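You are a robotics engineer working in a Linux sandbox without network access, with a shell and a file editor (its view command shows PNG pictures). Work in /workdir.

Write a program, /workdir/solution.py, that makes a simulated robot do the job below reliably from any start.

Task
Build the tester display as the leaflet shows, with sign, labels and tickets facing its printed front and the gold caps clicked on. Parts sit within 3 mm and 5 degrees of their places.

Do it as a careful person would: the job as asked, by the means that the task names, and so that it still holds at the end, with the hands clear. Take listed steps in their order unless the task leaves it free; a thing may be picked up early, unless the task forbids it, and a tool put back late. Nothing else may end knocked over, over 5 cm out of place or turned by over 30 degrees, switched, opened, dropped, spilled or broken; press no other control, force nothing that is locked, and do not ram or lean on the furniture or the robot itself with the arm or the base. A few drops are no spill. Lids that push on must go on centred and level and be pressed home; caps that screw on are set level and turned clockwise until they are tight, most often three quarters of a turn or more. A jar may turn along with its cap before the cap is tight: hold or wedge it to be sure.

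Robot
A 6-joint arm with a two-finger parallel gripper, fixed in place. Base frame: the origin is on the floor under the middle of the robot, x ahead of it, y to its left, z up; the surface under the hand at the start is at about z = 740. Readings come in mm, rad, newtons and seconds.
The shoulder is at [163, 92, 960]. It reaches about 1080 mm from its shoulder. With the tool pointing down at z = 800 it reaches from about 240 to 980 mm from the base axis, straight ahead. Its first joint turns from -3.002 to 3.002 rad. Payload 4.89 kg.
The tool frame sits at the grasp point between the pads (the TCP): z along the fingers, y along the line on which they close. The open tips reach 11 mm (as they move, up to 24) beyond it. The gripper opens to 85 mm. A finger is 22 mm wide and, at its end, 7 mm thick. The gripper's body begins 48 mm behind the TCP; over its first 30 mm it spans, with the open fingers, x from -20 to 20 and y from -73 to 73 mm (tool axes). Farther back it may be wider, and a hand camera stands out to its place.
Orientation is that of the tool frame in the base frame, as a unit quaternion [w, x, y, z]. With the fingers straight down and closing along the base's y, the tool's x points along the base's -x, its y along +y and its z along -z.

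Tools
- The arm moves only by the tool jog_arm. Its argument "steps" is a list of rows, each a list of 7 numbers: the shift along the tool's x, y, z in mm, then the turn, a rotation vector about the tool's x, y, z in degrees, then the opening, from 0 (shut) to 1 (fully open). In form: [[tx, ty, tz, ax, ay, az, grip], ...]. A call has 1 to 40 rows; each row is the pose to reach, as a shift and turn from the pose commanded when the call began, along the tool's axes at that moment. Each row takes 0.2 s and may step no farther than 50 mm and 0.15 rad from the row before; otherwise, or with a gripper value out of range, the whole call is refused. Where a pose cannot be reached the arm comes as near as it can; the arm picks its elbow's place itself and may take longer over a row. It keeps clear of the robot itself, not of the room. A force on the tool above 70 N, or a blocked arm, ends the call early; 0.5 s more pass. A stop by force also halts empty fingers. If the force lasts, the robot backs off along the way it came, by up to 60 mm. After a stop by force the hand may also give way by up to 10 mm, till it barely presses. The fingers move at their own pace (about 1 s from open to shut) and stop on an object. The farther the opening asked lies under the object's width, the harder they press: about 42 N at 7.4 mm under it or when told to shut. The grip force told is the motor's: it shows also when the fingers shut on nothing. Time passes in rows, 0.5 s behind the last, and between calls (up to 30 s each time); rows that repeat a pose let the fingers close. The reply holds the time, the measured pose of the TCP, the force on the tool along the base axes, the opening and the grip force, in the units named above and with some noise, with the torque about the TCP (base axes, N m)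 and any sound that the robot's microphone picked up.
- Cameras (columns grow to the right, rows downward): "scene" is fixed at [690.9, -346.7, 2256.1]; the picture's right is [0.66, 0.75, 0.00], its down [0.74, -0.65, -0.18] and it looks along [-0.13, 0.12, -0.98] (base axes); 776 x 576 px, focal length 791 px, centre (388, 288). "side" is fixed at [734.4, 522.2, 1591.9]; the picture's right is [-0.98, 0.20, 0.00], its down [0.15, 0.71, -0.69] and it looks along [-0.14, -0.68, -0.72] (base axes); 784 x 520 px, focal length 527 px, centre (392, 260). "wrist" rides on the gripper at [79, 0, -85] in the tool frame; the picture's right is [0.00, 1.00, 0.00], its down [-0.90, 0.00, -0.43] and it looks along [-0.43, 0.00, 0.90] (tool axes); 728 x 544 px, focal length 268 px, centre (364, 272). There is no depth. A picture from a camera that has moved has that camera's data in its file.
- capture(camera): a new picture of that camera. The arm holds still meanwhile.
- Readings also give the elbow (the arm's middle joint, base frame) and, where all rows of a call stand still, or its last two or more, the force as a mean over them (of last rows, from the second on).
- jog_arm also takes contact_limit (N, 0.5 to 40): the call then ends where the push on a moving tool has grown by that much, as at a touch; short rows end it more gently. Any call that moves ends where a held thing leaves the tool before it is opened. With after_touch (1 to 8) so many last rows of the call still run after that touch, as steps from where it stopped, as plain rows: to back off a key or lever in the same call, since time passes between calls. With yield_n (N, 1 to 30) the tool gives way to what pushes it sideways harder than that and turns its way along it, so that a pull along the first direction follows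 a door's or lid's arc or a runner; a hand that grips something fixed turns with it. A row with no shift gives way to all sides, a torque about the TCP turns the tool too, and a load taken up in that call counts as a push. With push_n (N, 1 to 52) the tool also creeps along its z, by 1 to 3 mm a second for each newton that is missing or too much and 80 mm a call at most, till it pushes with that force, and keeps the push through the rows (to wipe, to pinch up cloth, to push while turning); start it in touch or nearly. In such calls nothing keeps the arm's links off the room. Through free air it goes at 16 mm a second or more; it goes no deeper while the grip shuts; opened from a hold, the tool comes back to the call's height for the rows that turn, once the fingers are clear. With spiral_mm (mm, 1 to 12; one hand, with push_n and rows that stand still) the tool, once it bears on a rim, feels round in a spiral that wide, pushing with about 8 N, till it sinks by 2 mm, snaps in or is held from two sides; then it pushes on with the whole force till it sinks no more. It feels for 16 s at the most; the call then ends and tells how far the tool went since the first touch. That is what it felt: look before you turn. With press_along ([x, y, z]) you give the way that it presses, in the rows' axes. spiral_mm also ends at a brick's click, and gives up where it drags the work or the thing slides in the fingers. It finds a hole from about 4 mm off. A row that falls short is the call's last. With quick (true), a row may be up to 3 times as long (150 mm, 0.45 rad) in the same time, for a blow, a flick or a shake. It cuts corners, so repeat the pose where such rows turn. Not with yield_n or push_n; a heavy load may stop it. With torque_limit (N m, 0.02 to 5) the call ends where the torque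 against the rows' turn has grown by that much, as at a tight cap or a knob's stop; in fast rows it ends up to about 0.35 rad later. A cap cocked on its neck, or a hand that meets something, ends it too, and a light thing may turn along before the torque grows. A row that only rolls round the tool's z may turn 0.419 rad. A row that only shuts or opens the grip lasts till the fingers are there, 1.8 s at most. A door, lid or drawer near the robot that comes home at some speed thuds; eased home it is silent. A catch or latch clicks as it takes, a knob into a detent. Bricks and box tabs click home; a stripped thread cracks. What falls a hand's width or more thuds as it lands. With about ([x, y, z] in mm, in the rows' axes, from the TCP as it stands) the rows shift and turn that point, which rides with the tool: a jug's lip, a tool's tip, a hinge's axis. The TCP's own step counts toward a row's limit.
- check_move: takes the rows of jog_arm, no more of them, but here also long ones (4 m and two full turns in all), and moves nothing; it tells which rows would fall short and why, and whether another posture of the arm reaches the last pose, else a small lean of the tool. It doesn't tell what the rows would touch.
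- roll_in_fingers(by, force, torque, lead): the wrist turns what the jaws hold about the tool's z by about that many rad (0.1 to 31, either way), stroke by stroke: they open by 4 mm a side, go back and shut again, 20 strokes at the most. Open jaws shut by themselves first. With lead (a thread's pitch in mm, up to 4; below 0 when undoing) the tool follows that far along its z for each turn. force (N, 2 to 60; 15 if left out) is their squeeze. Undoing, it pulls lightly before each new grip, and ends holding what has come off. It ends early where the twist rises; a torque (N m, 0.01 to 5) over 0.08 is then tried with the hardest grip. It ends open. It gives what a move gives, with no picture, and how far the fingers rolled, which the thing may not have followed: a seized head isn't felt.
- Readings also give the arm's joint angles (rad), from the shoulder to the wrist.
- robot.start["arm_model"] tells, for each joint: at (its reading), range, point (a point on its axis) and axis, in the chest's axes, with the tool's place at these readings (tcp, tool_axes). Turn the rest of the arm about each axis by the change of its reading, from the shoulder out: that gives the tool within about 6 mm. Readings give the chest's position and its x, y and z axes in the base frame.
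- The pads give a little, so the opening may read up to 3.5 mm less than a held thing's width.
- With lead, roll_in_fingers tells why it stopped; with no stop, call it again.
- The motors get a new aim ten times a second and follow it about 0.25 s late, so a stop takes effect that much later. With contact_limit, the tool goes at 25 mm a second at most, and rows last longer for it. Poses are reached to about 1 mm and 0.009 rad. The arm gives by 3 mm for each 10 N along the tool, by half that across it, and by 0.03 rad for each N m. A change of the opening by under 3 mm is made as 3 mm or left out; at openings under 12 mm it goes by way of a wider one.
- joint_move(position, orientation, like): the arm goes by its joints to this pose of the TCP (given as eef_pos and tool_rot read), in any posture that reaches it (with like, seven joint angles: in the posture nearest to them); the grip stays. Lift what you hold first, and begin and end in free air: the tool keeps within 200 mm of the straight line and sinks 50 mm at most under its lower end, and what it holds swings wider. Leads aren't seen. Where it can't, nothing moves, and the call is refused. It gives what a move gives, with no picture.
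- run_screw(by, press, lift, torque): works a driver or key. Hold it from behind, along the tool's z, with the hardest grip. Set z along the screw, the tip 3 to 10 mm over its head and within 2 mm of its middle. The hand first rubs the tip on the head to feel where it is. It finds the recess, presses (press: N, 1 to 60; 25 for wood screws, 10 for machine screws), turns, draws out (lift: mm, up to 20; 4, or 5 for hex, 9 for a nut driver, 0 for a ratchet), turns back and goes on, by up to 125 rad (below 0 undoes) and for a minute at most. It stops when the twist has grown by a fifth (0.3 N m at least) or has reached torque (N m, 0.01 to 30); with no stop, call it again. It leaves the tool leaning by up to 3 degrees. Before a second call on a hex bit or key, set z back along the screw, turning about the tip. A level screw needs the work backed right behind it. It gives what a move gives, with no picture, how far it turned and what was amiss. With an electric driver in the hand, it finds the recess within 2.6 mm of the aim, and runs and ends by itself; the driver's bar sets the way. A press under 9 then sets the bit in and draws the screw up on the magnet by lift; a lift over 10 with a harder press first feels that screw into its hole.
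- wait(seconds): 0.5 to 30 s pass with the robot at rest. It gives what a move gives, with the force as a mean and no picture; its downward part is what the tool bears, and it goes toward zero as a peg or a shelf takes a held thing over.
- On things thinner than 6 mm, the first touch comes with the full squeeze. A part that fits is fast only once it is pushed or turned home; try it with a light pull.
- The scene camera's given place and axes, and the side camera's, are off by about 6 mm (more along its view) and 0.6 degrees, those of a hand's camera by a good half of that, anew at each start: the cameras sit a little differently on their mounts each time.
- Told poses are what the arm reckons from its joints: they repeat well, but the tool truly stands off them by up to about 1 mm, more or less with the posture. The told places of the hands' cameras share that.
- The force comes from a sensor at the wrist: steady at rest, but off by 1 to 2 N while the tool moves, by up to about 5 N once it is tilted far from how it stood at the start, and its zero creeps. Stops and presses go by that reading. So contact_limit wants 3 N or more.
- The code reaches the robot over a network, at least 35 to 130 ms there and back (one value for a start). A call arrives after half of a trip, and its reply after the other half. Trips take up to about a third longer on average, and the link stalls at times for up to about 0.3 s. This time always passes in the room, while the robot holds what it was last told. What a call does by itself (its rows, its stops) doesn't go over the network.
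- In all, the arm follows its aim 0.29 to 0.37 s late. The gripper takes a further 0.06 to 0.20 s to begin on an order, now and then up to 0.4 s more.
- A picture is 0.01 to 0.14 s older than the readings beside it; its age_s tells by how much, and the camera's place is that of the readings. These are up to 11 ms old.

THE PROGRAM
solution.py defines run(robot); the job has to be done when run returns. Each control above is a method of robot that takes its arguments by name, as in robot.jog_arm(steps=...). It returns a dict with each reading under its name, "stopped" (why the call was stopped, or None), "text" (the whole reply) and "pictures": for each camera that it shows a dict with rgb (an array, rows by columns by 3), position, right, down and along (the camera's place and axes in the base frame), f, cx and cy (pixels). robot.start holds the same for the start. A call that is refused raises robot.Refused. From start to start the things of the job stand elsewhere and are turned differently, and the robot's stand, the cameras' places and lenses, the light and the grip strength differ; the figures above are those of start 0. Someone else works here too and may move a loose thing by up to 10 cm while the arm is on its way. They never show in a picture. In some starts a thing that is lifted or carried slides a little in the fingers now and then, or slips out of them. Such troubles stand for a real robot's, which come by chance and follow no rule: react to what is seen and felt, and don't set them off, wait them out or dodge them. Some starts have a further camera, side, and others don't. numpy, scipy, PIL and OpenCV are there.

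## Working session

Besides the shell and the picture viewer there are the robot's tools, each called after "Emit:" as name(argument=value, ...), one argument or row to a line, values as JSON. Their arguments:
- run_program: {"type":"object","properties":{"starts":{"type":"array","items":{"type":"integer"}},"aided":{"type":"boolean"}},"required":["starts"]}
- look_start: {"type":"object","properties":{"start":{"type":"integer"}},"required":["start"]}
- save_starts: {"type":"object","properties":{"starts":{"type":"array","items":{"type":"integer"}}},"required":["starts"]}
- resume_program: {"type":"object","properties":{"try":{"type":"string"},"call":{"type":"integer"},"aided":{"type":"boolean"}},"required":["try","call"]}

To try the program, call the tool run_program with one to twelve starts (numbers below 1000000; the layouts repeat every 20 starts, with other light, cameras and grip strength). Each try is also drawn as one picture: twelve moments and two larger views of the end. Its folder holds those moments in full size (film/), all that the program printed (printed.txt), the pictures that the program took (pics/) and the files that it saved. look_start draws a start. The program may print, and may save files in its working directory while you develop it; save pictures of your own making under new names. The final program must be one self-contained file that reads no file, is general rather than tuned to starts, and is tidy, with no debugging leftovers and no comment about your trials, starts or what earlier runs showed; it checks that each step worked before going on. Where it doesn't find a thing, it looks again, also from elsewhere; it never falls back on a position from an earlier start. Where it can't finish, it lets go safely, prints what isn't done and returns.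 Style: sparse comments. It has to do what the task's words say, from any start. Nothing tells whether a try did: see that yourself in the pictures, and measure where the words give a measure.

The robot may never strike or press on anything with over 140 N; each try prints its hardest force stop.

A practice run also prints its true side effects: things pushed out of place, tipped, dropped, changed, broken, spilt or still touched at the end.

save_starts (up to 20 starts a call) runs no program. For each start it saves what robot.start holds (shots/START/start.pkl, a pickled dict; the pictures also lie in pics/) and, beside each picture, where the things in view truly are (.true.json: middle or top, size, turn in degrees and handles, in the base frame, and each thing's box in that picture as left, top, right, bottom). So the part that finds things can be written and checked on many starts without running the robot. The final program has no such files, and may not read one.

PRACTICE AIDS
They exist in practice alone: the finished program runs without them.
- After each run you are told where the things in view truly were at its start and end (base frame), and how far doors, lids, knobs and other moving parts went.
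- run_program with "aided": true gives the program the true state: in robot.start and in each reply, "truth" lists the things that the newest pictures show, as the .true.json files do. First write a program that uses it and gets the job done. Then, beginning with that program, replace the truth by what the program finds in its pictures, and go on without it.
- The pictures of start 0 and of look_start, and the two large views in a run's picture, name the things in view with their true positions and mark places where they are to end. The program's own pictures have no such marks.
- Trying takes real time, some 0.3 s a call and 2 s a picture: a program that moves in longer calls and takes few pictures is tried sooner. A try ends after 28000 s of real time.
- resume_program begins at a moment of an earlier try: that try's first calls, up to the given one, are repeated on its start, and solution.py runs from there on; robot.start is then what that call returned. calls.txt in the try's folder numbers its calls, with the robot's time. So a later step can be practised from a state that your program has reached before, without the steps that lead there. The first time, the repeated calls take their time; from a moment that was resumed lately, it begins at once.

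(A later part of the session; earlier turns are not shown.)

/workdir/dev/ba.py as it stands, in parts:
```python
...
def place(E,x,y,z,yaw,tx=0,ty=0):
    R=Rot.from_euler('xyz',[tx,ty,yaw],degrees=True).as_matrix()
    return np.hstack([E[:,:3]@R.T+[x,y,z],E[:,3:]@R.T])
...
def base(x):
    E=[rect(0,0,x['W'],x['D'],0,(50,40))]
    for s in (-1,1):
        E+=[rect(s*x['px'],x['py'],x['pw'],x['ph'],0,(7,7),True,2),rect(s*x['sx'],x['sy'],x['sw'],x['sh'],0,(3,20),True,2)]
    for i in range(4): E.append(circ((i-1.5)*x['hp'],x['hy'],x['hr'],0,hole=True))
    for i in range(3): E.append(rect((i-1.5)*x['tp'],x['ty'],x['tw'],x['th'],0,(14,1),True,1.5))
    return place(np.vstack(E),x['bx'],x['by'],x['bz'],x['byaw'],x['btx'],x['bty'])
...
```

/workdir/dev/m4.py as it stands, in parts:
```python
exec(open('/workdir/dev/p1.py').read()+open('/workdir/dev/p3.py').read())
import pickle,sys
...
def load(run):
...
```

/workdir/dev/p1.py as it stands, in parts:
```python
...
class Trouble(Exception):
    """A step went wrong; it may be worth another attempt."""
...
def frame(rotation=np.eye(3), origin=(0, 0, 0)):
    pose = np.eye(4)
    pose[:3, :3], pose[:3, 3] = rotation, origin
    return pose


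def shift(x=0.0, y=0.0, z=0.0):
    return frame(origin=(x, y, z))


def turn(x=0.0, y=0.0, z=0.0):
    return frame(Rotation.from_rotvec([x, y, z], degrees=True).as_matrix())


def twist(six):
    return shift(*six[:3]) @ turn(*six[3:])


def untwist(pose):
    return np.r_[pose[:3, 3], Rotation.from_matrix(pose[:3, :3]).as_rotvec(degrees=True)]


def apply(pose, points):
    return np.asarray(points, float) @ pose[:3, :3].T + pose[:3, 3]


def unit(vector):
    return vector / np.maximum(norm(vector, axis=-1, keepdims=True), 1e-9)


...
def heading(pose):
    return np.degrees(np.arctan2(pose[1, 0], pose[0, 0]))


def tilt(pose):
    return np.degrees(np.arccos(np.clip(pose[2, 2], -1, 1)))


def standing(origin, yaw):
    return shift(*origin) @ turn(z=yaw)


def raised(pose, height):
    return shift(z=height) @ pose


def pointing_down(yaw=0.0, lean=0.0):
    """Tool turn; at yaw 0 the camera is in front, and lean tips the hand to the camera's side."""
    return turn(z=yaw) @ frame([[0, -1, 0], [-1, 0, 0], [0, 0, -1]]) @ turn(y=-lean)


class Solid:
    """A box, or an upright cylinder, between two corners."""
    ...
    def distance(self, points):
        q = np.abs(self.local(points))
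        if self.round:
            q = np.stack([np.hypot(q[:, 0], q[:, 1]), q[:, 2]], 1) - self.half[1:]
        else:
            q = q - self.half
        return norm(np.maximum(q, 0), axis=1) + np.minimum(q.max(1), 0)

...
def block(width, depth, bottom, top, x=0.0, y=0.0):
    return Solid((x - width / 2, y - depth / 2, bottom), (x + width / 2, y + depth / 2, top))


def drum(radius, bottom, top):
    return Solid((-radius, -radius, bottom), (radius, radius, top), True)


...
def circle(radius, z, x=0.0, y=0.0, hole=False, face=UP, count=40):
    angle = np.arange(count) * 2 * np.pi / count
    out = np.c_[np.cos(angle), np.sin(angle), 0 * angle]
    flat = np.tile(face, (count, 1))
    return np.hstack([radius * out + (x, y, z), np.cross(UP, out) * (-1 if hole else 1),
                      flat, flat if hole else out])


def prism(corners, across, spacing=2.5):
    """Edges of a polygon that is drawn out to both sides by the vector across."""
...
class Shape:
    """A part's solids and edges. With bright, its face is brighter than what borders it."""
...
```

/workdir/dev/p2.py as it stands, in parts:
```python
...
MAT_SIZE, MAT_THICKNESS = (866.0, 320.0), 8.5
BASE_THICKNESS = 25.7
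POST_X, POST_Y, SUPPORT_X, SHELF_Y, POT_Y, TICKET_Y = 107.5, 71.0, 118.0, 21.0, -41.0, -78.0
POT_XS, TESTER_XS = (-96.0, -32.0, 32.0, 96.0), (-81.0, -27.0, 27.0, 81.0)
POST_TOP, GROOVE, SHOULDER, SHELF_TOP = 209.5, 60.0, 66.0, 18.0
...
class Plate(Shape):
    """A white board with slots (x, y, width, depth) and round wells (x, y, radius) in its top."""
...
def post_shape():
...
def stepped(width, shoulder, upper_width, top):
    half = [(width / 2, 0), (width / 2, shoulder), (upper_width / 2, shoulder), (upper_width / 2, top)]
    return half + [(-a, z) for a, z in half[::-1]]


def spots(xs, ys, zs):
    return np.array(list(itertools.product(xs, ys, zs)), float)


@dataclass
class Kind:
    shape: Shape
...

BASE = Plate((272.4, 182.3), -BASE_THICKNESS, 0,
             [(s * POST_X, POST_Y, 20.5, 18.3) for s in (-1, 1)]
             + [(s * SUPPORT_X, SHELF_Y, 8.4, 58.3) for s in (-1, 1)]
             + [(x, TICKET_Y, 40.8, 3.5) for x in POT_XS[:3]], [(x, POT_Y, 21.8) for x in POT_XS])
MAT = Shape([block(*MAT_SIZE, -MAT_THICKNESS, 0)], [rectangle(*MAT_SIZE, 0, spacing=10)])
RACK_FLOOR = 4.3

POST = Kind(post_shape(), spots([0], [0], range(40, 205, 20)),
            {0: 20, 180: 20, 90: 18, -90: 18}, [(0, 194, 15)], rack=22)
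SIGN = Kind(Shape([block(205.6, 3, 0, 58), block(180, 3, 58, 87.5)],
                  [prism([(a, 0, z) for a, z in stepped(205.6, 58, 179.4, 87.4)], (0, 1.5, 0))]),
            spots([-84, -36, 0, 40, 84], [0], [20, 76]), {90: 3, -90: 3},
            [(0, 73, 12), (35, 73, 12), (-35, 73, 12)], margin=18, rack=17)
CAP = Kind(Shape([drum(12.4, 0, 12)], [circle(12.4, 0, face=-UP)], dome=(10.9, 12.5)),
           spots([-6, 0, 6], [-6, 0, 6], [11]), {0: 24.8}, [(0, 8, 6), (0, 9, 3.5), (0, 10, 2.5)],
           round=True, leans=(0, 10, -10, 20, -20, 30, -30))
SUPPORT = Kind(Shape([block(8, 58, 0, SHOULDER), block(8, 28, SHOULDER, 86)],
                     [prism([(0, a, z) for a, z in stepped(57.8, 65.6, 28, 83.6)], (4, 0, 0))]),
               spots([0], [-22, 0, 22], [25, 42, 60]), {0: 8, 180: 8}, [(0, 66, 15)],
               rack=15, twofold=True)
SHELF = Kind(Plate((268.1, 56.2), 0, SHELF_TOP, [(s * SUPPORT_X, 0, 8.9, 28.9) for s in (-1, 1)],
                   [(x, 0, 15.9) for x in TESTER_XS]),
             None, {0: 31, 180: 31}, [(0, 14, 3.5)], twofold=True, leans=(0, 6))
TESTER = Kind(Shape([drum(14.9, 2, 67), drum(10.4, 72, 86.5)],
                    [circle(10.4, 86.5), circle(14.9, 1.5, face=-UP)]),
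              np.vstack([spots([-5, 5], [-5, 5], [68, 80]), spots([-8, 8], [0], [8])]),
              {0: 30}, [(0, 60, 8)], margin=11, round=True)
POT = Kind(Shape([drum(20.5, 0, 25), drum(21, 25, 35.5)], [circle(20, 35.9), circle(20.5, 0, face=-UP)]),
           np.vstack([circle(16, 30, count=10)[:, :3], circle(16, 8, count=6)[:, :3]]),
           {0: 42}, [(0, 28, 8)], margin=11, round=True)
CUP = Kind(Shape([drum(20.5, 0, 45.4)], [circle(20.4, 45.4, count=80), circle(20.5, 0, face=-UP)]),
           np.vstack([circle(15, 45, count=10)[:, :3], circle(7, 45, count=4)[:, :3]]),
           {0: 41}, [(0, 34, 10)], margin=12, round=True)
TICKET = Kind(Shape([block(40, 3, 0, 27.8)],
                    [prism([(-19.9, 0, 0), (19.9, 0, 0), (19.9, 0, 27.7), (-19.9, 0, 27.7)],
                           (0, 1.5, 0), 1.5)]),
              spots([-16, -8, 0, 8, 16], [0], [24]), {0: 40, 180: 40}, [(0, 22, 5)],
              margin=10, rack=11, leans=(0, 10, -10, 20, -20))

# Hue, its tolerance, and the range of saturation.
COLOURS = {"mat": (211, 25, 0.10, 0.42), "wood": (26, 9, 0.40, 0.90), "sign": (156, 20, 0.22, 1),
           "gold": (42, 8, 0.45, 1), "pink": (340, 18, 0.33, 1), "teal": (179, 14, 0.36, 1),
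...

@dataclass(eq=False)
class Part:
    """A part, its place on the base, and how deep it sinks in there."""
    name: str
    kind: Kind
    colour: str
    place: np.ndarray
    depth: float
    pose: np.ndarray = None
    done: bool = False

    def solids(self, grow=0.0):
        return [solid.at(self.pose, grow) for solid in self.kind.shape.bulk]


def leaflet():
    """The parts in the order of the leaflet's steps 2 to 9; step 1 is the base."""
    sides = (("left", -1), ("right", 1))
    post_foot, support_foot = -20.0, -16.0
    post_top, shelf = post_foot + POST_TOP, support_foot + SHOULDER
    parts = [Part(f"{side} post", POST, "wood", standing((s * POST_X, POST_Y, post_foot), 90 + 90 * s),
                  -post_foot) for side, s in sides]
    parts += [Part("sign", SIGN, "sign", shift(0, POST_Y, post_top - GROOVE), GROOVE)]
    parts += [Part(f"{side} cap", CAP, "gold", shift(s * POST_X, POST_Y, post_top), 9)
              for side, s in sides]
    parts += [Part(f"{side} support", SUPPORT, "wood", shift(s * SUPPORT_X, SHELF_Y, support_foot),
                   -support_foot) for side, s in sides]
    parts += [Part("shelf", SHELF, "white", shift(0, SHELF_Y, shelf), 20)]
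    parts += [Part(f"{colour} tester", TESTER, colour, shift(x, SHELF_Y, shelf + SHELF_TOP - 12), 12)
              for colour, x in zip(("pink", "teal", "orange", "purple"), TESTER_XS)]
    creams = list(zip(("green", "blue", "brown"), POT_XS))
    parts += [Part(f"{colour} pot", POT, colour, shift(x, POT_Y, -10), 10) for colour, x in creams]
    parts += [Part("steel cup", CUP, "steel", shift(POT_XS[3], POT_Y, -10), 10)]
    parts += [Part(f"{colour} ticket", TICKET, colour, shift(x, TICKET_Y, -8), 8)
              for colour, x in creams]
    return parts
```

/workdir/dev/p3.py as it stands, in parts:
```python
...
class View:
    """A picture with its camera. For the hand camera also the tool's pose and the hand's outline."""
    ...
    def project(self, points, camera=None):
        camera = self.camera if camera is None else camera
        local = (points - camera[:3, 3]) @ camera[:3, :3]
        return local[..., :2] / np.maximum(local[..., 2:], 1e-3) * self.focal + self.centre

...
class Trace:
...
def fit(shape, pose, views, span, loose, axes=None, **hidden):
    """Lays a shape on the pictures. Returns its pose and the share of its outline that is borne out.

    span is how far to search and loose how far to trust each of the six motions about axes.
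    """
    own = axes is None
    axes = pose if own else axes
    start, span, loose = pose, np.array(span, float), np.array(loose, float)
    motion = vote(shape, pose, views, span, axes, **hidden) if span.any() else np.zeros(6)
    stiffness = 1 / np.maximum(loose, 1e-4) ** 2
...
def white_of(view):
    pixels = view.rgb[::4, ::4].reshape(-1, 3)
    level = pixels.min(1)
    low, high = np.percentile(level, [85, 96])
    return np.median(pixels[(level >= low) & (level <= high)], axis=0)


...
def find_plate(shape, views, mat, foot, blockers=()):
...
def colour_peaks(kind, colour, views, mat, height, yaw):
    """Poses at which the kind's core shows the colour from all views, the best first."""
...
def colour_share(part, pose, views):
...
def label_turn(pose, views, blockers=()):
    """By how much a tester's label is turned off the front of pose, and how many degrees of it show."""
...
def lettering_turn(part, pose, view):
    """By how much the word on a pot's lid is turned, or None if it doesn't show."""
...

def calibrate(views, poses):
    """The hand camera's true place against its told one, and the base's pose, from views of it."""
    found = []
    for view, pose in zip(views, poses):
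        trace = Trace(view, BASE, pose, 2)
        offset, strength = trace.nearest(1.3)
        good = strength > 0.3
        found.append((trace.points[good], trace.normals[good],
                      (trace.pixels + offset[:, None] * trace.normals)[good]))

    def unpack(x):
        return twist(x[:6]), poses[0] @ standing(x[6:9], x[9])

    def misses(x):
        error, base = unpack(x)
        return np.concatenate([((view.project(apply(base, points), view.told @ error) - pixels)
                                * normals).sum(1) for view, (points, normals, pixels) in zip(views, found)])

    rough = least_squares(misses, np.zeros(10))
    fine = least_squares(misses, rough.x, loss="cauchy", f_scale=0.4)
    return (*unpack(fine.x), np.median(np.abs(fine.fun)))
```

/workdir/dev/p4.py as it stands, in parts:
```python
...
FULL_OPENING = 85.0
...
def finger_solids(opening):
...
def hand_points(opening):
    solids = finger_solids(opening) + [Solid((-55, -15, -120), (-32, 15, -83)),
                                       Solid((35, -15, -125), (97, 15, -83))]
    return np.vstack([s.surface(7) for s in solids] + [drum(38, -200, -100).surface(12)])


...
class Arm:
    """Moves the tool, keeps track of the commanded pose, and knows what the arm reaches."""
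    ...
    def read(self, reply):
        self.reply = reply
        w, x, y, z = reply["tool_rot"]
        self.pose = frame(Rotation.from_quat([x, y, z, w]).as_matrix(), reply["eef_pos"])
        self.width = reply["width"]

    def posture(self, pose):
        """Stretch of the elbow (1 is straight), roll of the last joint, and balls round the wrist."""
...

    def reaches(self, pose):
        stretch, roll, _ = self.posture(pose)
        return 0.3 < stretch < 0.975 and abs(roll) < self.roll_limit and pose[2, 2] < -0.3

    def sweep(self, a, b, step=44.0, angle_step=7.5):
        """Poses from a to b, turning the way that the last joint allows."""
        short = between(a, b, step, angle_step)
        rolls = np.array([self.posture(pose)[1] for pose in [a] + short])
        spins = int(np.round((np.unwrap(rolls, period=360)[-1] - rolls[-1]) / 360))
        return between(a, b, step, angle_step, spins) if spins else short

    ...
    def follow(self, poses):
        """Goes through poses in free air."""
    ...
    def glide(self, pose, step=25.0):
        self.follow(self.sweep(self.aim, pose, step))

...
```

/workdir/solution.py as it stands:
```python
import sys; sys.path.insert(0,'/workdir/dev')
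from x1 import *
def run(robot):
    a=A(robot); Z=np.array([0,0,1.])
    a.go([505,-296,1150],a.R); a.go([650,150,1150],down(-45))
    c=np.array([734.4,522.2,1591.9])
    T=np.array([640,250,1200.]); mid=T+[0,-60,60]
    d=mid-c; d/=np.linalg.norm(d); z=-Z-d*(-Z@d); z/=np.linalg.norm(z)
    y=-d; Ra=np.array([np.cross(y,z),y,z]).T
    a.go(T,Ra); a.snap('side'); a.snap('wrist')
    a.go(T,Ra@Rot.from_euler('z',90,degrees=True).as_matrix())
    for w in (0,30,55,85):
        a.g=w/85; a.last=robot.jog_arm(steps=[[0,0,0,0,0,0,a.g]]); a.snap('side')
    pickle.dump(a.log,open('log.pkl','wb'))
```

View /workdir/z.png

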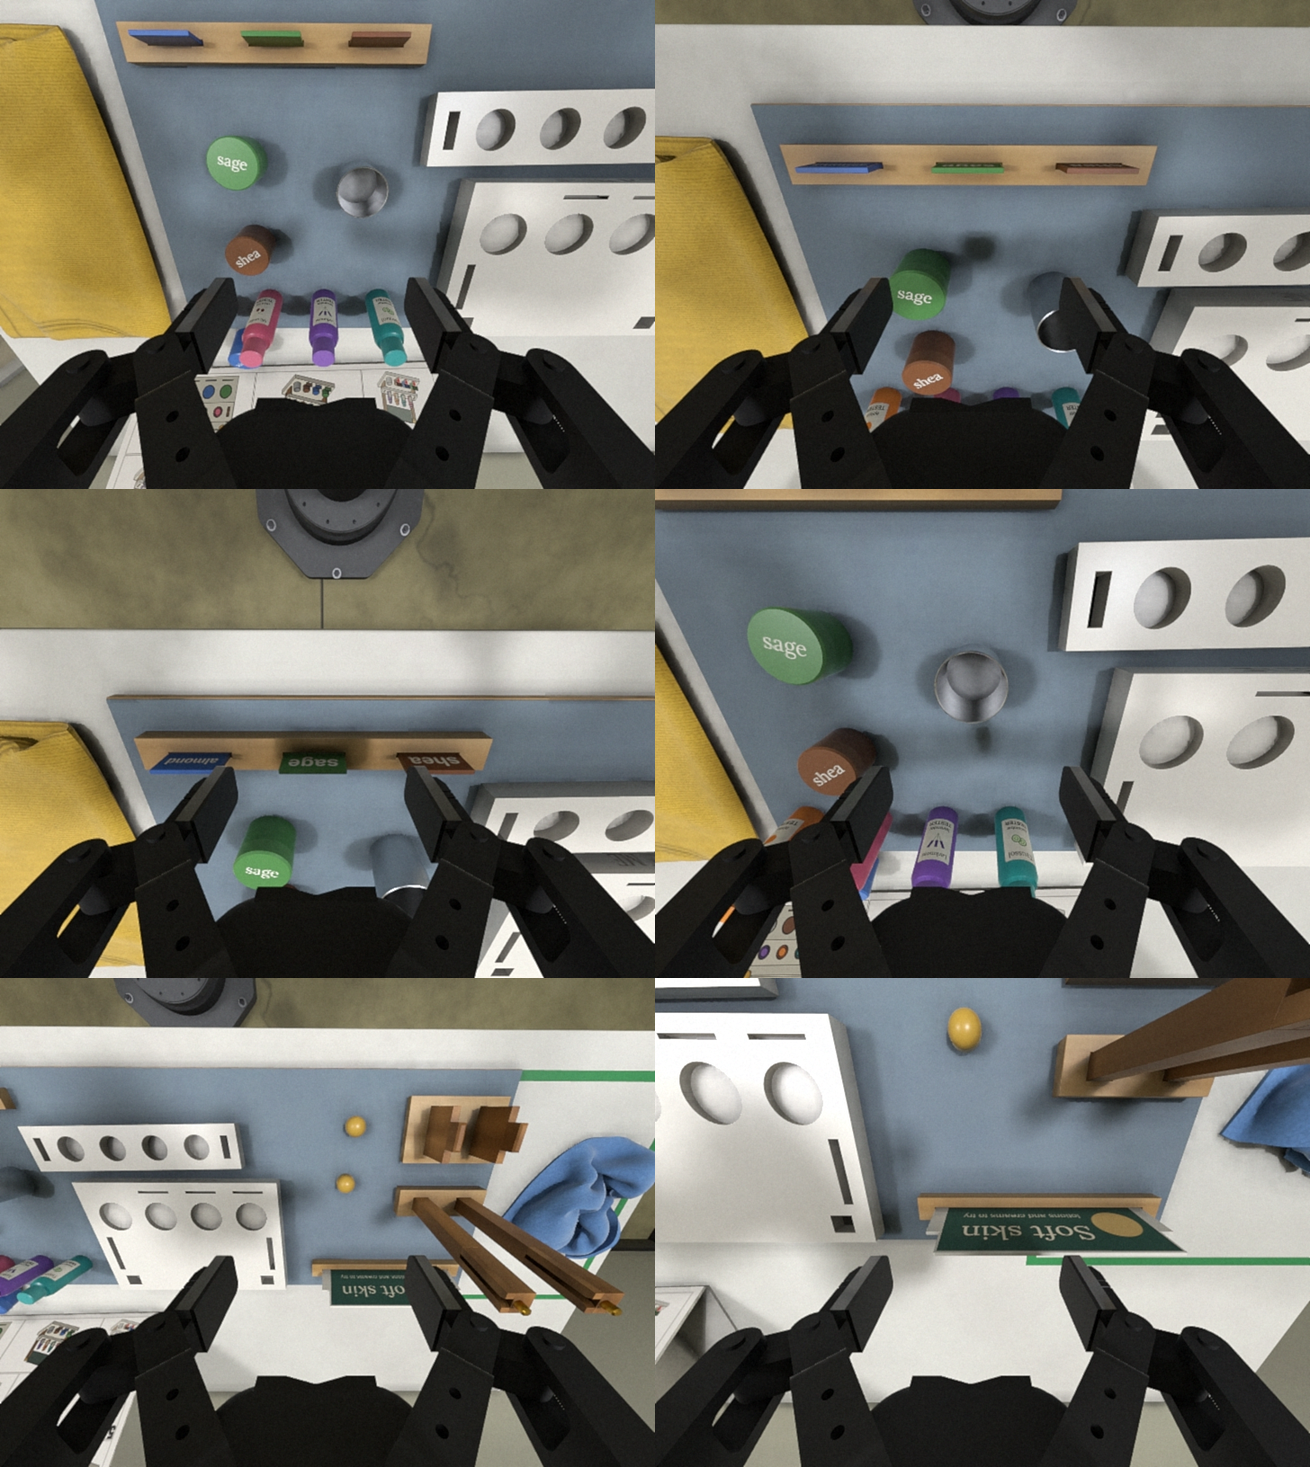

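```bash
cd /workdir; python3 - <<'E'
s=open('dev/p2.py').read()
a=s.index("@dataclass\nclass Kind:"); b=s.index("BASE = Plate(")
s=s[:a]+'''@dataclass(eq=False)
class Kind:
    shape: Shape
    core: np.ndarray            # points well inside it, to find it by its colour
    widths: dict                # tool yaw in its frame: width between the pads
    grips: list                 # x and height of the grip's middle, and how far the tips go beyond
    margins: tuple = (14, 12)   # how much wider the fingers open to take it and to leave it
    rack: tuple = None          # width, depth and height of its share of the rack that it comes in
    spins: tuple = (0,)         # the turns in which it fits its place
    leans: tuple = (0, 10, -10, 20, -20, 30, -30, 40, -40)
    push: float = 12.0          # the force that seats it

    @property
    def round(self):
        return self.shape.solids[0].round


def all_round(width):
    return dict.fromkeys(ANY_WAY, width)


ANY_WAY = tuple(range(-180, 180, 10))
'''+s[b:]
a=s.index("POST = Kind("); b=s.index("# Hue, its tolerance")
s=s[:a]+'''POST = Kind(post_shape(), spots([0], [0], range(40, 205, 20)),
            {0: 20, 180: 20, 90: 18, -90: 18}, [(0, 194, 15)], rack=(64, 46, 22))
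SIGN = Kind(Shape([block(205.6, 3, 0, 58), block(180, 3, 58, 87.5)],
                  [prism([(a, 0, z) for a, z in stepped(205.6, 58, 179.4, 87.4)], (0, 1.5, 0))]),
            spots([-84, -36, 0, 40, 84], [0], [20, 76]), {90: 3, -90: 3},
            [(0, 73, 12), (35, 73, 12), (-35, 73, 12)], (18, 14), rack=(236, 36, 17))
CAP = Kind(Shape([drum(12.4, 0, 12)], [circle(12.4, 0, face=-UP)], dome=(10.9, 12.5)),
           spots([-6, 0, 6], [-6, 0, 6], [11]), all_round(24.8), [(0, 8, 6), (0, 9, 3.5), (0, 10, 2.5)],
           spins=ANY_WAY, leans=(0, 10, -10, 20, -20, 30, -30))
SUPPORT = Kind(Shape([block(8, 58, 0, SHOULDER), block(8, 28, SHOULDER, 86)],
                     [prism([(0, a, z) for a, z in stepped(57.8, 65.6, 28, 83.6)], (4, 0, 0))]),
               spots([0], [-22, 0, 22], [25, 42, 60]), {0: 8, 180: 8}, [(0, 66, 15)],
               rack=(64, 82, 15), spins=(0, 180))
SHELF = Kind(Plate((268.1, 56.2), 0, SHELF_TOP, [(s * SUPPORT_X, 0, 8.9, 28.9) for s in (-1, 1)],
                   [(x, 0, 15.9) for x in TESTER_XS]),
             None, {0: 31, 180: 31}, [(0, 14, 3.5)], (16, 12), spins=(0, 180), leans=(0, 6, 9))
TESTER = Kind(Shape([drum(14.9, 2, 67), drum(10.4, 72, 86.5)],
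                    [circle(10.4, 86.5), circle(14.9, 1.5, face=-UP)]),
              np.vstack([spots([-5, 5], [-5, 5], [68, 80]), spots([-8, 8], [0], [8])]),
              all_round(30), [(0, 60, 8)], (12, 8))
POT = Kind(Shape([drum(20.5, 0, 25), drum(21, 25, 35.5)], [circle(20, 35.9), circle(20.5, 0, face=-UP)]),
           np.vstack([circle(16, 30, count=10)[:, :3], circle(16, 8, count=6)[:, :3]]),
           all_round(42), [(0, 28, 8)], (12, 8))
CUP = Kind(Shape([drum(20.5, 0, 45.4)], [circle(20.4, 45.4, count=80), circle(20.5, 0, face=-UP)]),
           np.vstack([circle(15, 45, count=10)[:, :3], circle(7, 45, count=4)[:, :3]]),
           all_round(41), [(0, 34, 10)], (12, 8), spins=ANY_WAY)
TICKET = Kind(Shape([block(40, 3, 0, 27.8)],
                    [prism([(-19.9, 0, 0), (19.9, 0, 0), (19.9, 0, 27.7), (-19.9, 0, 27.7)],
                           (0, 1.5, 0), 1.5)]),
              spots([-16, -8, 0, 8, 16], [0], [24]), {90: 3, -90: 3},
              [(x, 24, 5) for x in (0, 14, -14, 17, -17)], (16, 4), rack=(84, 36, 11),
              leans=(0, 10, -10, 20, -20))

'''+s[b:]
a=s.index("@dataclass(eq=False)\nclass Part")
s=s[:a]+'''@dataclass(eq=False)
class Part:
    """A part, its place on the base, how deep it sinks in there, and the parts that take it."""
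    name: str
    kind: Kind
    colour: str
    place: np.ndarray
    depth: float
    hosts: tuple = ()
    pose: np.ndarray = None
    done: bool = False

    def solids(self, grow=0.0):
        return [solid.at(self.pose, grow) for solid in self.kind.shape.bulk]


def leaflet():
    """The parts in the order of the leaflet's steps 2 to 9; step 1 is the base."""
    sides = (("left", -1), ("right", 1))
    post_foot, support_foot = -20.0, -16.0
    post_top, shelf_foot = post_foot + POST_TOP, support_foot + SHOULDER
    posts = [Part(f"{side} post", POST, "wood", standing((s * POST_X, POST_Y, post_foot), 90 + 90 * s),
                  -post_foot) for side, s in sides]
    sign = Part("sign", SIGN, "sign", shift(0, POST_Y, post_top - GROOVE), GROOVE, posts)
    caps = [Part(f"{side} cap", CAP, "gold", shift(s * POST_X, POST_Y, post_top), 9, [post])
            for (side, s), post in zip(sides, posts)]
    supports = [Part(f"{side} support", SUPPORT, "wood", shift(s * SUPPORT_X, SHELF_Y, support_foot),
                     -support_foot) for side, s in sides]
    shelf = Part("shelf", SHELF, "white", shift(0, SHELF_Y, shelf_foot), 20, supports)
    testers = [Part(f"{colour} tester", TESTER, colour, shift(x, SHELF_Y, shelf_foot + SHELF_TOP - 12),
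                    12, [shelf]) for colour, x in zip(("pink", "teal", "orange", "purple"), TESTER_XS)]
    creams = list(zip(("green", "blue", "brown"), POT_XS))
    pots = [Part(f"{colour} pot", POT, colour, shift(x, POT_Y, -10), 10) for colour, x in creams]
    cup = Part("steel cup", CUP, "steel", shift(POT_XS[3], POT_Y, -10), 10)
    tickets = [Part(f"{colour} ticket", TICKET, colour, shift(x, TICKET_Y, -8), 8) for colour, x in creams]
    return [*posts, sign, *caps, *supports, shelf, *testers, *pots, cup, *tickets]

'''
open('dev/p2.py','w').write(s)
E
cat > dev/p5.py <<'E'
# ---------------------------------------------------------------- the bench

TALLEST = 235.0
WRIST_RADIUS = 52.0
SIGHT = np.array([[79.0, 0.0, -85.0], [-0.17, 0.0, 0.985]])


def gap(points, solids, enough):
    """The least distance from the points to the solids, as far as it is under enough."""
    low, high = points.min(0) - enough, points.max(0) + enough
    for solid in solids:
        extent = np.abs(solid.pose[:3, :3]) @ solid.half
        if (solid.pose[:3, 3] + extent > low).all() and (solid.pose[:3, 3] - extent < high).all():
            enough = min(enough, solid.distance(points).min())
    return enough


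class Bench:
    """Keeps track of where things are, and takes the hand from place to place between them."""

    def __init__(self, robot):
        self.robot, self.arm = robot, Arm(robot)
        self.parts = leaflet()
        self.mat = self.base = None
        self.racks = []
        self.held = self.hold = None
        self.error, self.balance, self.mounts = np.eye(4), None, []

    def things(self, *but):
        solids = [s for p in self.parts if p.pose is not None and p is not self.held and p not in but
                  for s in p.solids()]
        return solids + ([] if self.base is None else [BASE.solids[0].at(self.base)])

    def obstacles(self, *but):
        """All that stands on the table, with the leaflet behind the mat and the cloths beside it."""
        half, rear = MAT_SIZE[0] / 2, MAT_SIZE[1] / 2 + 15
        for part in self.parts:
            if part.pose is not None and part is not self.held and part.kind.round:
                rear = max(rear, apply(inv(self.mat), part.pose[:3, 3])[1] + 28)
        room = [Solid((-900, 0, 0), (900, 200, 520), pose=shift(0, rear, -MAT_THICKNESS) @ turn(x=-28))]
        room += [block(300, 500, -MAT_THICKNESS, 25, s * (half + 160)) for s in (-1, 1)]
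        if not self.racks:
            room.append(block(MAT_SIZE[0] + 40, MAT_SIZE[1] + 40, 0, TALLEST))
        return [s.at(self.mat) for s in room] + self.racks + self.things(*but)

    def clearance(self, pose, opening, solids, enough, laden=False):
        points = hand_points(round(opening))
        if laden and self.held:
            points = np.vstack([points, apply(self.hold, self.held.kind.shape.skin)])
        wrist = gap(self.arm.posture(pose)[2], solids, enough + WRIST_RADIUS) - WRIST_RADIUS
        return gap(apply(pose, points), solids, wrist) if wrist > 0 else wrist

    def within_reach(self, pose):
        inward = unit((self.arm.shoulder - pose[:3, 3]) * (1, 1, 0))
        while self.arm.posture(pose)[0] > 0.965:
            pose = shift(*10 * inward) @ pose
        return pose

    def routes(self, start, goal):
        yield [goal]
        top = max(start[2, 3], goal[2, 3])
        forward = -self.mat[:3, 1]
        for detour, rise in sorted(itertools.product((0, 90, 180), (0, 30, 70, 120, 180, 250, 330)), key=sum):
            above = [self.within_reach(raised(pose, top + rise - pose[2, 3])) for pose in (start, goal)]
            aside = [shift(*detour * forward) @ pose for pose in above] if detour else []
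            yield [above[0], *aside, above[1], goal]
            if detour:
                yield [shift(*detour * forward) @ start, *aside, shift(*detour * forward) @ goal, goal]

    def travel(self, goal):
        arm, start = self.arm, self.arm.aim
        solids = self.obstacles() + [MAT.solids[0].at(self.mat, 0.0)]
        opening = arm.width if self.held else max(arm.width, arm.opening)
        ends = [(pose[:3, 3], self.clearance(pose, opening, solids, 18, True)) for pose in (start, goal)]

        def free(pose):
            need = min(18, *(room - 1.5 + 0.12 * norm(pose[:3, 3] - end) for end, room in ends))
            return arm.reaches(pose, 0.01) and self.clearance(pose, opening, solids, 20, True) >= need

        for route in self.routes(start, goal):
            legs = [(a, b) for a, b in zip([start] + route, route) if not np.allclose(a, b, atol=1e-3)]
            if all(map(free, route)):
                poses = [pose for a, b in legs for pose in arm.sweep(a, b)]
                if all(map(free, poses)):
                    dbg(" travel", len(route), len(poses), untwist(inv(self.mat) @ goal)[:3], [e[1] for e in ends], level=2)  #dbg
                    return arm.follow(poses)
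        raise Trouble("no free way for the hand")

    def vantage(self, point, distance, yaw=0.0, lean=0.0):
        """A tool pose from which the camera sees a point well, or None."""
        solids = self.obstacles()
        pose = frame((self.mat @ pointing_down(yaw, lean))[:3, :3])
        pose = shift(*point - apply(pose, SIGHT[0] + distance * SIGHT[1])) @ pose
        for rise in range(0, 200, 20):
            tried = self.within_reach(raised(pose, rise))
            if self.arm.reaches(tried) and self.clearance(tried, FULL_OPENING, solids, 25, True) >= 22:
                return tried
        return None

    def look(self):
        view = View(self.robot.capture(camera="wrist")["pictures"]["wrist"])
        if self.balance is None:
            white = white_of(view)
            self.balance = white.mean() / white
        view.rgb *= self.balance
        self.mounts.append(untwist(inv(self.arm.pose) @ view.told))
        view.tool = view.told @ inv(twist(np.median(self.mounts, axis=0)))
        view.camera = view.told @ self.error
        view.blockers = [solid.at(view.tool, 1.0) for solid in finger_solids(self.arm.width)]
        dbg_view(view)  #dbg
        return view

    def look_from(self, stations):
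        views = []
        for station in stations:
            pose = self.vantage(*station)
            if pose is not None:
                self.travel(pose)
                views.append(self.look())
        return views

    def overview(self):
        xs = [-330, -110, 110, 330]
        if apply(inv(self.mat), self.arm.aim[:3, 3])[0] > 0:
            xs.reverse()
        return self.look_from((apply(self.mat, (x, -60, 0)), 410) for x in xs)

    def find_mat(self):
        for attempt in range(3):
            picture = (self.robot.capture(camera="scene") if attempt else self.robot.start)["pictures"]["scene"]
            self.mat = find_mat([View(picture)], self.arm.pose[:3, 3])
            if self.mat is not None:
                if self.mat[:3, 1] @ (self.mat[:3, 3] - self.arm.shoulder) < 0:
                    self.mat = self.mat @ turn(z=180)
                return
            inward = unit((self.arm.shoulder - self.arm.aim[:3, 3]) * (1, 1, 0))
            self.arm.glide(shift(*60 * inward + 60 * UP) @ self.arm.aim)
        raise Trouble("the mat isn't to be seen")

    def calibrate(self, views, span):
        fits = [fit(BASE, self.base, [view], (span, span, 0.7 * span, 0, 0, span / 8), (20, 20, 9, 1, 1, 2),
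                    blockers=self.things()[:-1]) for view in views]
        good = [(view, pose) for view, (pose, share) in zip(views, fits) if share > 0.5]
        dbg("calibration shares", [share for _, share in fits])  #dbg
        if len(good) < 3:
            raise Trouble("the base isn't seen well enough")
        self.error, self.base, miss = calibrate(*zip(*good), self.base)
        dbg("calibration", untwist(self.error), untwist(self.base), miss)  #dbg
        for view in views:
            view.camera = view.told @ self.error

    def survey(self):
        """Finds the mat, the base and all parts, and the hand camera's true place."""
        self.find_mat()
        views = self.overview()
        self.base = find_plate(BASE, views, self.mat, BASE_THICKNESS)
        if self.base is None:
            raise Trouble("the base isn't to be seen")
        middle = self.base[:3, 3]
        views += self.look_from([(middle, 340, 90), (middle, 340, -90)])
        self.base = standing(middle, heading(self.base))
        self.calibrate(views, 12)
        self.mat[2, 3] = self.base[2, 3] - BASE_THICKNESS
        self.mat, share = fit(MAT, self.mat, views, (40, 40, 0, 0, 0, 4), (50, 50, 0, 0, 0, 5),
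                              blockers=self.things())
        dbg("mat", untwist(self.mat), share)  #dbg
        self.locate_all(views)
        middle = self.base[:3, 3]
        views += self.look_from([(middle, 200, -90), (middle, 230, 0, 25), (middle, 190, 0, -10),
                                 (middle, 200, 90), (middle, 220, 170, -15)])
        self.calibrate(views, 3)
        self.mat[2, 3] = self.base[2, 3] - BASE_THICKNESS

    def refit(self, part, pose, views, span):
        """A loose part's pose and the share of it that is borne out."""
        kind = part.kind
        tipped = 8 if kind is SIGN or (kind.round and tilt(pose) > 3) else 0
        yaw = 0 if kind.round else 1
        floor = self.mat[2, 3] + kind.rack[2] + 1 if kind.rack else -np.inf
        return fit(kind.shape, pose, views, (span, span, 0, 0, 0, yaw * min(span, 6)),
                   (30, 30, 0.6 + tipped / 2, tipped, tipped if kind.round else 0, 10 * yaw),
                   blockers=self.things(part), floor=floor)

    def guesses(self, part, views):
        """Poses in which a part may be standing."""
        kind = part.kind
        if kind is SHELF:
            pose = find_plate(kind.shape, views, self.mat, 0, self.things(part))
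            return [] if pose is None else [pose]
        others = self.things(part)
        poses = [pose for _, pose in colour_peaks(kind, part.colour, views, self.mat,
                                                  RACK_FLOOR if kind.rack else 0, 0)
                 if gap(apply(pose, [(0, 0, 12)]), others, 9) > 6][:6]
        if kind is POST:
            poses += [pose @ turn(z=180) for pose in poses]
        if kind is SIGN:
            poses += [pose @ shift(y=-2) @ turn(x=-3) for pose in poses]
        if kind is POT:
            for pose in list(poses):
                over = np.abs(apply(inv(self.mat), pose[:3, 3])[:2]) - np.array(MAT_SIZE) / 2
                if over.max() > -5:
                    out = np.sign(apply(inv(self.mat), pose[:3, 3])) * np.r_[over == over.max(), 0]
                    poses.append(pose @ shift(*-5 * out - 4 * UP) @ turn(*14 * np.cross(UP, out)))
                    poses.append(raised(pose, -MAT_THICKNESS))
        return poses

    def locate(self, part, views):
        part.pose, best = None, 0.42
        found = None
        for guess in self.guesses(part, views):
            pose, share = self.refit(part, guess, views, 9)
            tint = 1.0 if part.kind.core is None else colour_share(part, pose, views)
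            dbg("  guess", part.name, untwist(inv(self.mat) @ pose), share, tint, level=2)  #dbg
            if share * min(1.0, 0.4 + tint) > best:
                found, best = pose, share * min(1.0, 0.4 + tint)
        if found is not None:
            part.pose = self.facing(part, found, views)
        dbg("located", part.name, None if found is None else untwist(inv(self.mat) @ part.pose), best)  #dbg

    def facing(self, part, pose, views):
        """A round part's pose, turned so that its front is where its print is."""
        if part.kind is TESTER:
            angle, seen = label_turn(pose, views, self.things(part))
            dbg("label", angle, seen, level=2)  #dbg
            return pose @ turn(z=angle)
        if part.kind is POT:
            for view in sorted(views, key=lambda v: norm(v.camera[:3, 3] - pose[:3, 3])):
                angle = lettering_turn(part, pose, view)
                if angle is not None:
                    return pose @ turn(z=angle)
        return pose

    def locate_all(self, views):
        loose = [part for part in self.parts if not part.done and part is not self.held]
        for part in loose:
            part.pose = None
        order = (SHELF, POST, SIGN, TESTER, SUPPORT, POT, CAP, TICKET, CUP)
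        for part in sorted(loose, key=lambda p: order.index(p.kind)):
            self.locate(part, views)
            if part.kind.rack and part.pose is not None:
                width, depth, height = part.kind.rack
                foot = standing((*part.pose[:2, 3], self.mat[2, 3]), heading(part.pose))
                self.racks.append(block(width, depth, 0, height).at(foot))


E
cat > dev/p6.py <<'E'
def run(robot):
    bench = Bench(robot)
    try:
        bench.survey()
    finally:
        dbg_state(bench, "survey")
E
cat > dev/tail.py <<'E'


# ---- debugging trailer
import os as _os, pickle as _pickle, time as _time, traceback as _tb
np.set_printoptions(precision=2, suppress=True, linewidth=220)
_S = {"calls": 0, "time": 0.0, "views": [], "file": None}


def _fmt(a):
    if isinstance(a, (float, np.floating)):
        return f"{a:.2f}"
    if isinstance(a, (list, tuple)):
        return "[" + " ".join(_fmt(x) for x in a) + "]"
    return str(a)


def dbg(*a, level=1):
    if _S["file"] is None:
        _S["file"] = open("dbg.txt", "a")
    _S["file"].write(f"{level} #{_S['calls']} t={_S['time']:.0f} c={_time.process_time():.0f} " + " ".join(_fmt(x) for x in a) + "\n")
    _S["file"].flush()


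def dbg_view(view):
    _os.makedirs("views", exist_ok=True)
    d = dict(view.__dict__)
    d["rgb"] = np.clip(view.rgb, 0, 255).astype(np.uint8)
    d["blockers"] = [(s.half, s.round, s.pose) for s in view.blockers]
    _pickle.dump(d, open(f"views/{_S['calls']:04d}.pkl", "wb"))


def _dump(b):
    return dict(mat=b.mat, base=b.base, racks=[(s.half, s.round, s.pose) for s in b.racks], error=b.error,
                balance=b.balance, mounts=b.mounts, held=b.held and b.held.name, hold=b.hold,
                parts={p.name: (p.pose, p.done) for p in b.parts}, aim=b.arm.aim, opening=b.arm.opening,
                start={k: v for k, v in _S["start"].items() if k != "pictures"}, calls=_S["calls"])


def _load(b, d):
    b.mat, b.base, b.error, b.balance, b.mounts, b.hold = (d[k] for k in ("mat", "base", "error", "balance", "mounts", "hold"))
    b.racks = [Solid(-h, h, r, p) for h, r, p in d["racks"]]
    for p in b.parts:
        p.pose, p.done = d["parts"][p.name]
        if p.name == d["held"]:
            b.held = p
    b.arm.aim, b.arm.opening = d["aim"], d["opening"]


def dbg_state(b, name):
    _os.makedirs("states", exist_ok=True)
    _pickle.dump(_dump(b), open(f"states/{_S['calls']:04d}_{name.replace(' ', '_')}.pkl", "wb"))


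class _Spy:
    def __init__(self, robot):
        self._r, self.start, self.Refused = robot, robot.start, robot.Refused

    def __getattr__(self, name):
        def call(**k):
            _S["calls"] += 1
            r = getattr(self._r, name)(**k)
            if "time" in r:
                _S["time"] = r["time"]
            if r.get("truth"):
                _S["truth"] = r["truth"]
                if name == "capture":
                    _os.makedirs("truth", exist_ok=True)
                    _pickle.dump(r["truth"], open(f"truth/{_S['calls']:04d}.pkl", "wb"))
            if name != "capture":
                open("texts.txt", "a").write(f"#{_S['calls']} {r['text']}\n")
            return r
        return call


_run = run


def run(robot):
    spy = _Spy(robot)
    _S["start"] = dict(robot.start)
    if RESUME:
        d = _pickle.load(open(RESUME, "rb"))
        _S["calls"], _S["resume"] = d["calls"], d
        _S["start"] = spy.start = {**d["start"], **robot.start}
    try:
        _run(spy)
    except Exception:
        dbg(_tb.format_exc())
        print(_tb.format_exc()[-600:])
E
cat > dev/build.sh <<'E'
#!/bin/bash
# build.sh [clean | statefile]
cd /workdir
if [ "$1" = clean ]; then cat dev/p[1-9].py | grep -v '#dbg$' > solution.py
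else cat dev/p[1-9].py dev/tail.py > solution.py
  if [ -n "$1" ]; then echo "RESUME = '$(realpath $1)'" >> solution.py; else echo "RESUME = None" >> solution.py; fi
fi
python3 -m py_compile solution.py && wc -l solution.py
E
chmod +x dev/build.sh
python3 - <<'E'
s=open('/workdir/dev/p4.py').read()
s=s.replace('''    def reaches(self, pose):
        stretch, roll, _ = self.posture(pose)
        return 0.3 < stretch < 0.975 and abs(roll) < self.roll_limit and pose[2, 2] < -0.3''','''    def reaches(self, pose, slack=0.0):
        stretch, roll, _ = self.posture(pose)
        return 0.3 < stretch < 0.975 + slack and abs(roll) < self.roll_limit + 400 * slack''')
open('/workdir/dev/p4.py','w').write(s)
s=open('/workdir/dev/p3.py').read()
s=s.replace("def calibrate(views, poses):","def calibrate(views, poses, base):").replace("return twist(x[:6]), poses[0] @ standing(x[6:9], x[9])","return twist(x[:6]), base @ standing(x[6:9], x[9])")
s=s.replace('''        error, base = unpack(x)
        return np.concatenate([((view.project(apply(base, points)''','''        error, pose = unpack(x)
        return np.concatenate([((view.project(apply(pose, points)''')
open('/workdir/dev/p3.py','w').write(s)
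E
dev/build.sh; python3 -c "
import pickle
s=pickle.load(open('/workdir/shots/0/start.pkl','rb')); print(s.keys()); print(s['arm_model']['range'])"; cat runs/005_start0/calls.txt | head -5
```

```text
1174 solution.py
dict_keys(['stopped', 'text', 'time', 'eef_pos', 'tool_rot', 'force', 'moment', 'width', 'grip_force', 'joint angles', 'elbow', 'chest position', 'chest axes', 'pictures', 'arm_model'])
[[-2.96706, 2.96706], [-1.65806, 1.95477], [0.0, 0.0], [0.03491, 2.86234], [-1.15192, 4.76475], [-2.96706, 2.96706], [-3.05433, 3.05433]]
1 0.9 s jog_arm
2 3.1 s jog_arm
3 3.1 s capture
4 4.1 s jog_arm
5 5.0 s jog_arm
```

Emit:
run_program(
  starts=[0],
  aided=true,
)

```text
start 0: the program ran to its end; ended at 70 s after 23 calls; force stops 0; side effects: none; picture: runs/008_start0/film.png
truly, at the start (base frame, mm): shelf support middle [786.0, 143.0, 796.0], turned -135.0 degrees; grooved post middle [853.0, 76.0, 862.0], turned -135.0 degrees; shelf support middle [744.0, 100.0, 796.0], turned -135.0 degrees; grooved post middle [811.0, 33.0, 862.0], turned -135.0 degrees; display shelf middle [491.0, -184.0, 758.0], turned -134.0 degrees; header sign middle [873.0, -78.0, 797.0], turned -135.0 degrees; pink tester middle [419.0, -522.0, 793.0], turned -127.0 degrees; teal tester middle [511.0, -430.0, 793.0], turned -147.0 degrees; orange tester middle [373.0, -568.0, 793.0], turned -120.0 degrees; purple tester middle [465.0, -476.0, 793.0], turned -141.0 degrees; green cream pot middle [299.0, -414.0, 767.0], turned 32.0 degrees; green name ticket middle [267.0, -327.0, 767.0], turned -135.0 degrees; blue cream pot middle [444.0, -594.0, 762.0], turned 81.0 degrees; blue name ticket middle [214.0, -380.0, 767.0], turned -135.0 degrees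; brown cream pot middle [359.0, -474.0, 767.0], turned 76.0 degrees; brown name ticket middle [320.0, -274.0, 767.0], turned -135.0 degrees
truly, at the end (base frame, mm): shelf support middle [786.0, 143.0, 796.0], turned -135.0 degrees; grooved post middle [853.0, 76.0, 862.0], turned -135.0 degrees; shelf support middle [744.0, 100.0, 796.0], turned -135.0 degrees; grooved post middle [811.0, 33.0, 862.0], turned -135.0 degrees; display shelf middle [491.0, -184.0, 758.0], turned -134.0 degrees; header sign middle [873.0, -78.0, 797.0], turned -135.0 degrees; pink tester middle [419.0, -522.0, 793.0], turned -127.0 degrees; teal tester middle [511.0, -430.0, 793.0], turned -147.0 degrees; orange tester middle [373.0, -568.0, 793.0], turned -120.0 degrees; purple tester middle [465.0, -476.0, 793.0], turned -141.0 degrees; green cream pot middle [299.0, -414.0, 767.0], turned 32.0 degrees; green name ticket middle [267.0, -327.0, 767.0], turned -135.0 degrees; blue cream pot middle [444.0, -594.0, 762.0], turned 81.0 degrees; blue name ticket middle [214.0, -380.0, 767.0], turned -135.0 degrees; brown cream pot middle [359.0, -474.0, 767.0], turned 76.0 degrees; brown name ticket middle [320.0, -274.0, 767.0], turned -135.0 degrees
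```

```bash
cd /workdir; grep '^1' runs/008_start0/dbg.txt | cut -c1-200; grep -v '^[12] #' runs/008_start0/dbg.txt; grep ' jog\|travel' runs/008_start0/dbg.txt | cut -c1-160 | head -30; head -c 900 runs/008_start0/texts.txt
```

```text
1 #0 t=0 c=1 mat 0.35 [ 586.39 -218.72  748.5     0.      0.     48.  ]
1 #8 t=10 c=2 plate 0.74 [ 6.55 37.71 23.93  0.   -0.   -3.1 ] 0.87
1 #8 t=10 c=2 plate 0.63 [ 6.55 37.71 23.93  0.   -0.   -3.1 ] 0.87
1 #8 t=10 c=3 plate 0.60 [ 6.55 37.71 23.93  0.   -0.   -3.1 ] 0.87
1 #8 t=10 c=3 plate 0.46 [ 6.55 37.71 23.93  0.   -0.   -3.1 ] 0.87
1 #13 t=27 c=3 calibration shares [1.00 0.99 0.99 0.98 1.00 1.00]
1 #13 t=27 c=4 calibration [2.18 2.08 6.49 0.15 0.37 0.02] [ 616.58 -247.27  767.04   -0.     -0.   -135.05] 0.15
1 #13 t=27 c=4 mat [ 549.15 -222.21  741.34    0.     -0.   -135.  ] 0.55
1 #13 t=27 c=5 plate 0.89 [  14.94  -68.6    -0.56   -0.     -0.   -179.05] 1.00
1 #13 t=27 c=6 plate 0.88 [ 14.94 -68.6   -0.56  -0.     0.     0.95] 1.00
1 #13 t=27 c=6 plate 0.80 [  14.94  -68.6    -0.56   -0.     -0.   -179.05] 1.00
1 #13 t=27 c=6 plate 0.79 [ 14.94 -68.6   -0.56  -0.     0.     0.95] 1.00
1 #13 t=27 c=6 located shelf [  14.94  -68.6    -0.56   -0.     -0.   -179.05] 1.00
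1 #13 t=27 c=9 located left post [-364.84    4.27    4.05    0.      0.      0.21] 0.90
1 #13 t=27 c=11 located right post [-424.82    4.62    3.85    0.     -0.      0.65] 0.89
1 #13 t=27 c=13 located sign [-330.07  125.14    2.76   -2.48   -0.     -0.06] 0.73
1 #13 t=27 c=14 located pink tester [304.86 118.8    0.34  -0.     0.     5.  ] 0.88
1 #13 t=27 c=15 located teal tester [174.99 118.74   0.25   0.     0.   -16.  ] 0.89
1 #13 t=27 c=16 located orange tester [370.18 118.96  -0.04  -0.    -0.    15.  ] 0.91
1 #13 t=27 c=17 located purple tester [240.1  118.82   0.36  -0.    -0.   -10.  ] 0.88
1 #13 t=27 c=18 located left support [-365.09  -90.6     4.15   -0.      0.      0.13] 0.92
1 #13 t=27 c=20 located right support [-424.97  -90.45    4.06   -0.     -0.      0.17] 0.88
1 #13 t=27 c=20 lettering -14.98 -13.48 0.26 109.22
1 #13 t=27 c=20 located green pot [312.76 -41.95  -0.14  -0.    -0.   166.52] 0.93
1 #13 t=27 c=21 lettering 34.36 34.86 -0.09 87.13
1 #13 t=27 c=21 located blue pot [ 338.7   184.51   -4.66   -2.3   -15.69 -144.23] 0.85
1 #13 t=27 c=22 lettering 28.66 30.66 -0.25 137.35
1 #13 t=27 c=22 located brown pot [ 312.88   43.05    0.12    0.      0.   -149.34] 0.90
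1 #13 t=27 c=23 located left cap None 0.42
1 #13 t=27 c=24 located right cap None 0.42
1 #13 t=27 c=25 located green ticket [ 275.03 -125.74    4.16    0.     -0.      0.31] 0.88
1 #13 t=27 c=26 located blue ticket None 0.42
1 #13 t=27 c=26 located brown ticket [ 199.59 -125.77    4.36    0.      0.     -0.  ] 0.87
1 #13 t=27 c=28 located steel cup None 0.42
1 #23 t=70 c=29 calibration shares [1.00 1.00 0.99 0.99 1.00 1.00 0.97 1.00 0.99 0.98 0.99]
1 #23 t=70 c=29 calibration [ 2.25  6.1  -0.33  0.24  0.36  0.02] [ 616.65 -247.24  774.75   -0.     -0.   -135.04] 0.15
2 #0 t=0 c=1  travel 1 9 [330.   -50.7  318.85] [18.00 18.00]
2 #1 t=3 c=1   jog 9 {} [-0.03 -0.33 -0.05  0.02 -0.25 -0.06] [0.20 0.50 0.60] 85.20 0.10 None 
2 #2 t=3 c=1  travel 1 9 [110.   -50.7  318.85] [18.00 18.00]
2 #3 t=6 c=1   jog 9 {} [ 0.15  0.46  0.25  0.17 -0.19 -0.16] [0.00 0.00 0.20] 85.20 0.00 None 
2 #4 t=6 c=1  travel 1 8 [-110.    -50.7   318.85] [18.00 18.00]
2 #5 t=8 c=1   jog 8 {} [-0.42  0.85 -0.55  0.04  0.11 -0.06] [-0.10 0.40 -0.10] 85.20 0.00 None 
2 #6 t=8 c=1  travel 1 8 [-330.    -50.7   318.85] [18.00 18.00]
2 #7 t=10 c=1   jog 8 {} [-0.53  0.42 -0.05  0.04  0.11 -0.06] [0.00 -0.40 -0.40] 85.20 0.10 None 
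2 #8 t=10 c=3  travel 1 20 [-14.65  37.71 273.83] [18.00 18.00]
2 #9 t=17 c=3   jog 20 {} [ 0.26 -0.35  0.43 -0.26  0.01 -0.01] [0.20 0.10 0.00] 85.20 0.00 None 
2 #10 t=17 c=3  travel 1 39 [ 27.75  37.71 273.83] [18.00 18.00]
2 #11 t=25 c=3   jog 33 {} [-0.09  0.09  0.52 -0.16  0.05 -0.  ] [-0.10 0.20 -0.10] 85.20 0.00 None 
2 #12 t=27 c=3   jog 6 {} [ 0.1  -0.15  0.53 -0.26  0.01 -0.16] [0.60 -0.50 0.20] 85.20 0.00 None 
2 #13 t=27 c=28  travel 1 6 [ 15.04  65.4  137.7 ] [18.00 18.00]
2 #14 t=54 c=28   jog 6 {} [-0.62 -0.46 -0.16 -0.15  0.06 -0.03] [-0.30 0.10 0.30] 85.20 0.00 None 
2 #15 t=54 c=28  travel 1 20 [-29.96  41.74 170.85] [18.00 18.00]
2 #16 t=58 c=28   jog 20 {} [-0.24 -0.29  0.32 -0.04  0.14  0.05] [0.50 -0.50 -0.10] 85.20 0.00 None 
2 #17 t=58 c=28  travel 1 8 [-29.96 129.13 118.19] [18.00 18.00]
2 #18 t=61 c=28   jog 8 {} [ 0.33 -0.15  0.08  0.3   0.05  0.12] [-0.20 0.20 -0.60] 85.20 0.00 None 
2 #19 t=61 c=28  travel 1 20 [-74.96  65.4  137.7 ] [18.00 18.00]
2 #20 t=66 c=28   jog 20 {} [ 0.25  0.61 -0.06 -0.11 -0.04 -0.03] [0.60 -0.40 -0.20] 85.20 0.10 None 
2 #21 t=66 c=28  travel 1 18 [-42.86  -7.74 142.15] [18.00 18.00]
2 #22 t=70 c=28   jog 18 {} [ 0.45 -0.41  0.21 -0.19 -0.14  0.12] [0.60 -0.60 -0.30] 85.20 0.20 None 
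#1 time: 2.7
eef_pos: [327.7, -430.3, 1067.4]
tool_rot: [0.002, 0.358, 0.934, -0.001]
force: [0.2, 0.5, 0.6]
moment: [-0.08, 0.02, 0.01]
width: 85.2
grip_force: 0.1
joint angles: [-1.283, 0.009, 0.0, 1.758, 1.768, 1.569, -0.55]
elbow: [67.8, -1.0, 1385.1]
joints allow a turn about the tool's z of: [3.491, -2.443]
chest position: [-0.1, -0.1, 960.1]
chest axes: [[1.0, -0.0001, 0.0], [0.0001, 1.0, 0.0], [0.0, 0.0, 1.0]]
#3 time: 5.6
eef_pos: [475.3, -266.1, 1067.1]
tool_rot: [0.001, 0.357, 0.934, -0.002]
force: [0.0, 0.0, 0.2]
moment: [-0.03, -0.02, 0.02]
width: 85.2
grip_force: 0.0
joint angles: [-0.843, -0.024, 0.0, 1.791, 1.768, 1.573, -0.112]
elbow: [57.9, 12.0, 1385.0]
joints allow a turn about the tool's z of: [3.142, -2.793]
chest position: [-0.1, -0.1, 960.1]
chest axes: [[1.0, 0.0001, 0.0], [-0.0001, 1.0, 0.0], [0.0, 0.0, 1.0]]
#5 time: 8.0
eef_pos: [623.2, -102.7, 1067.9]
tool_ro
```

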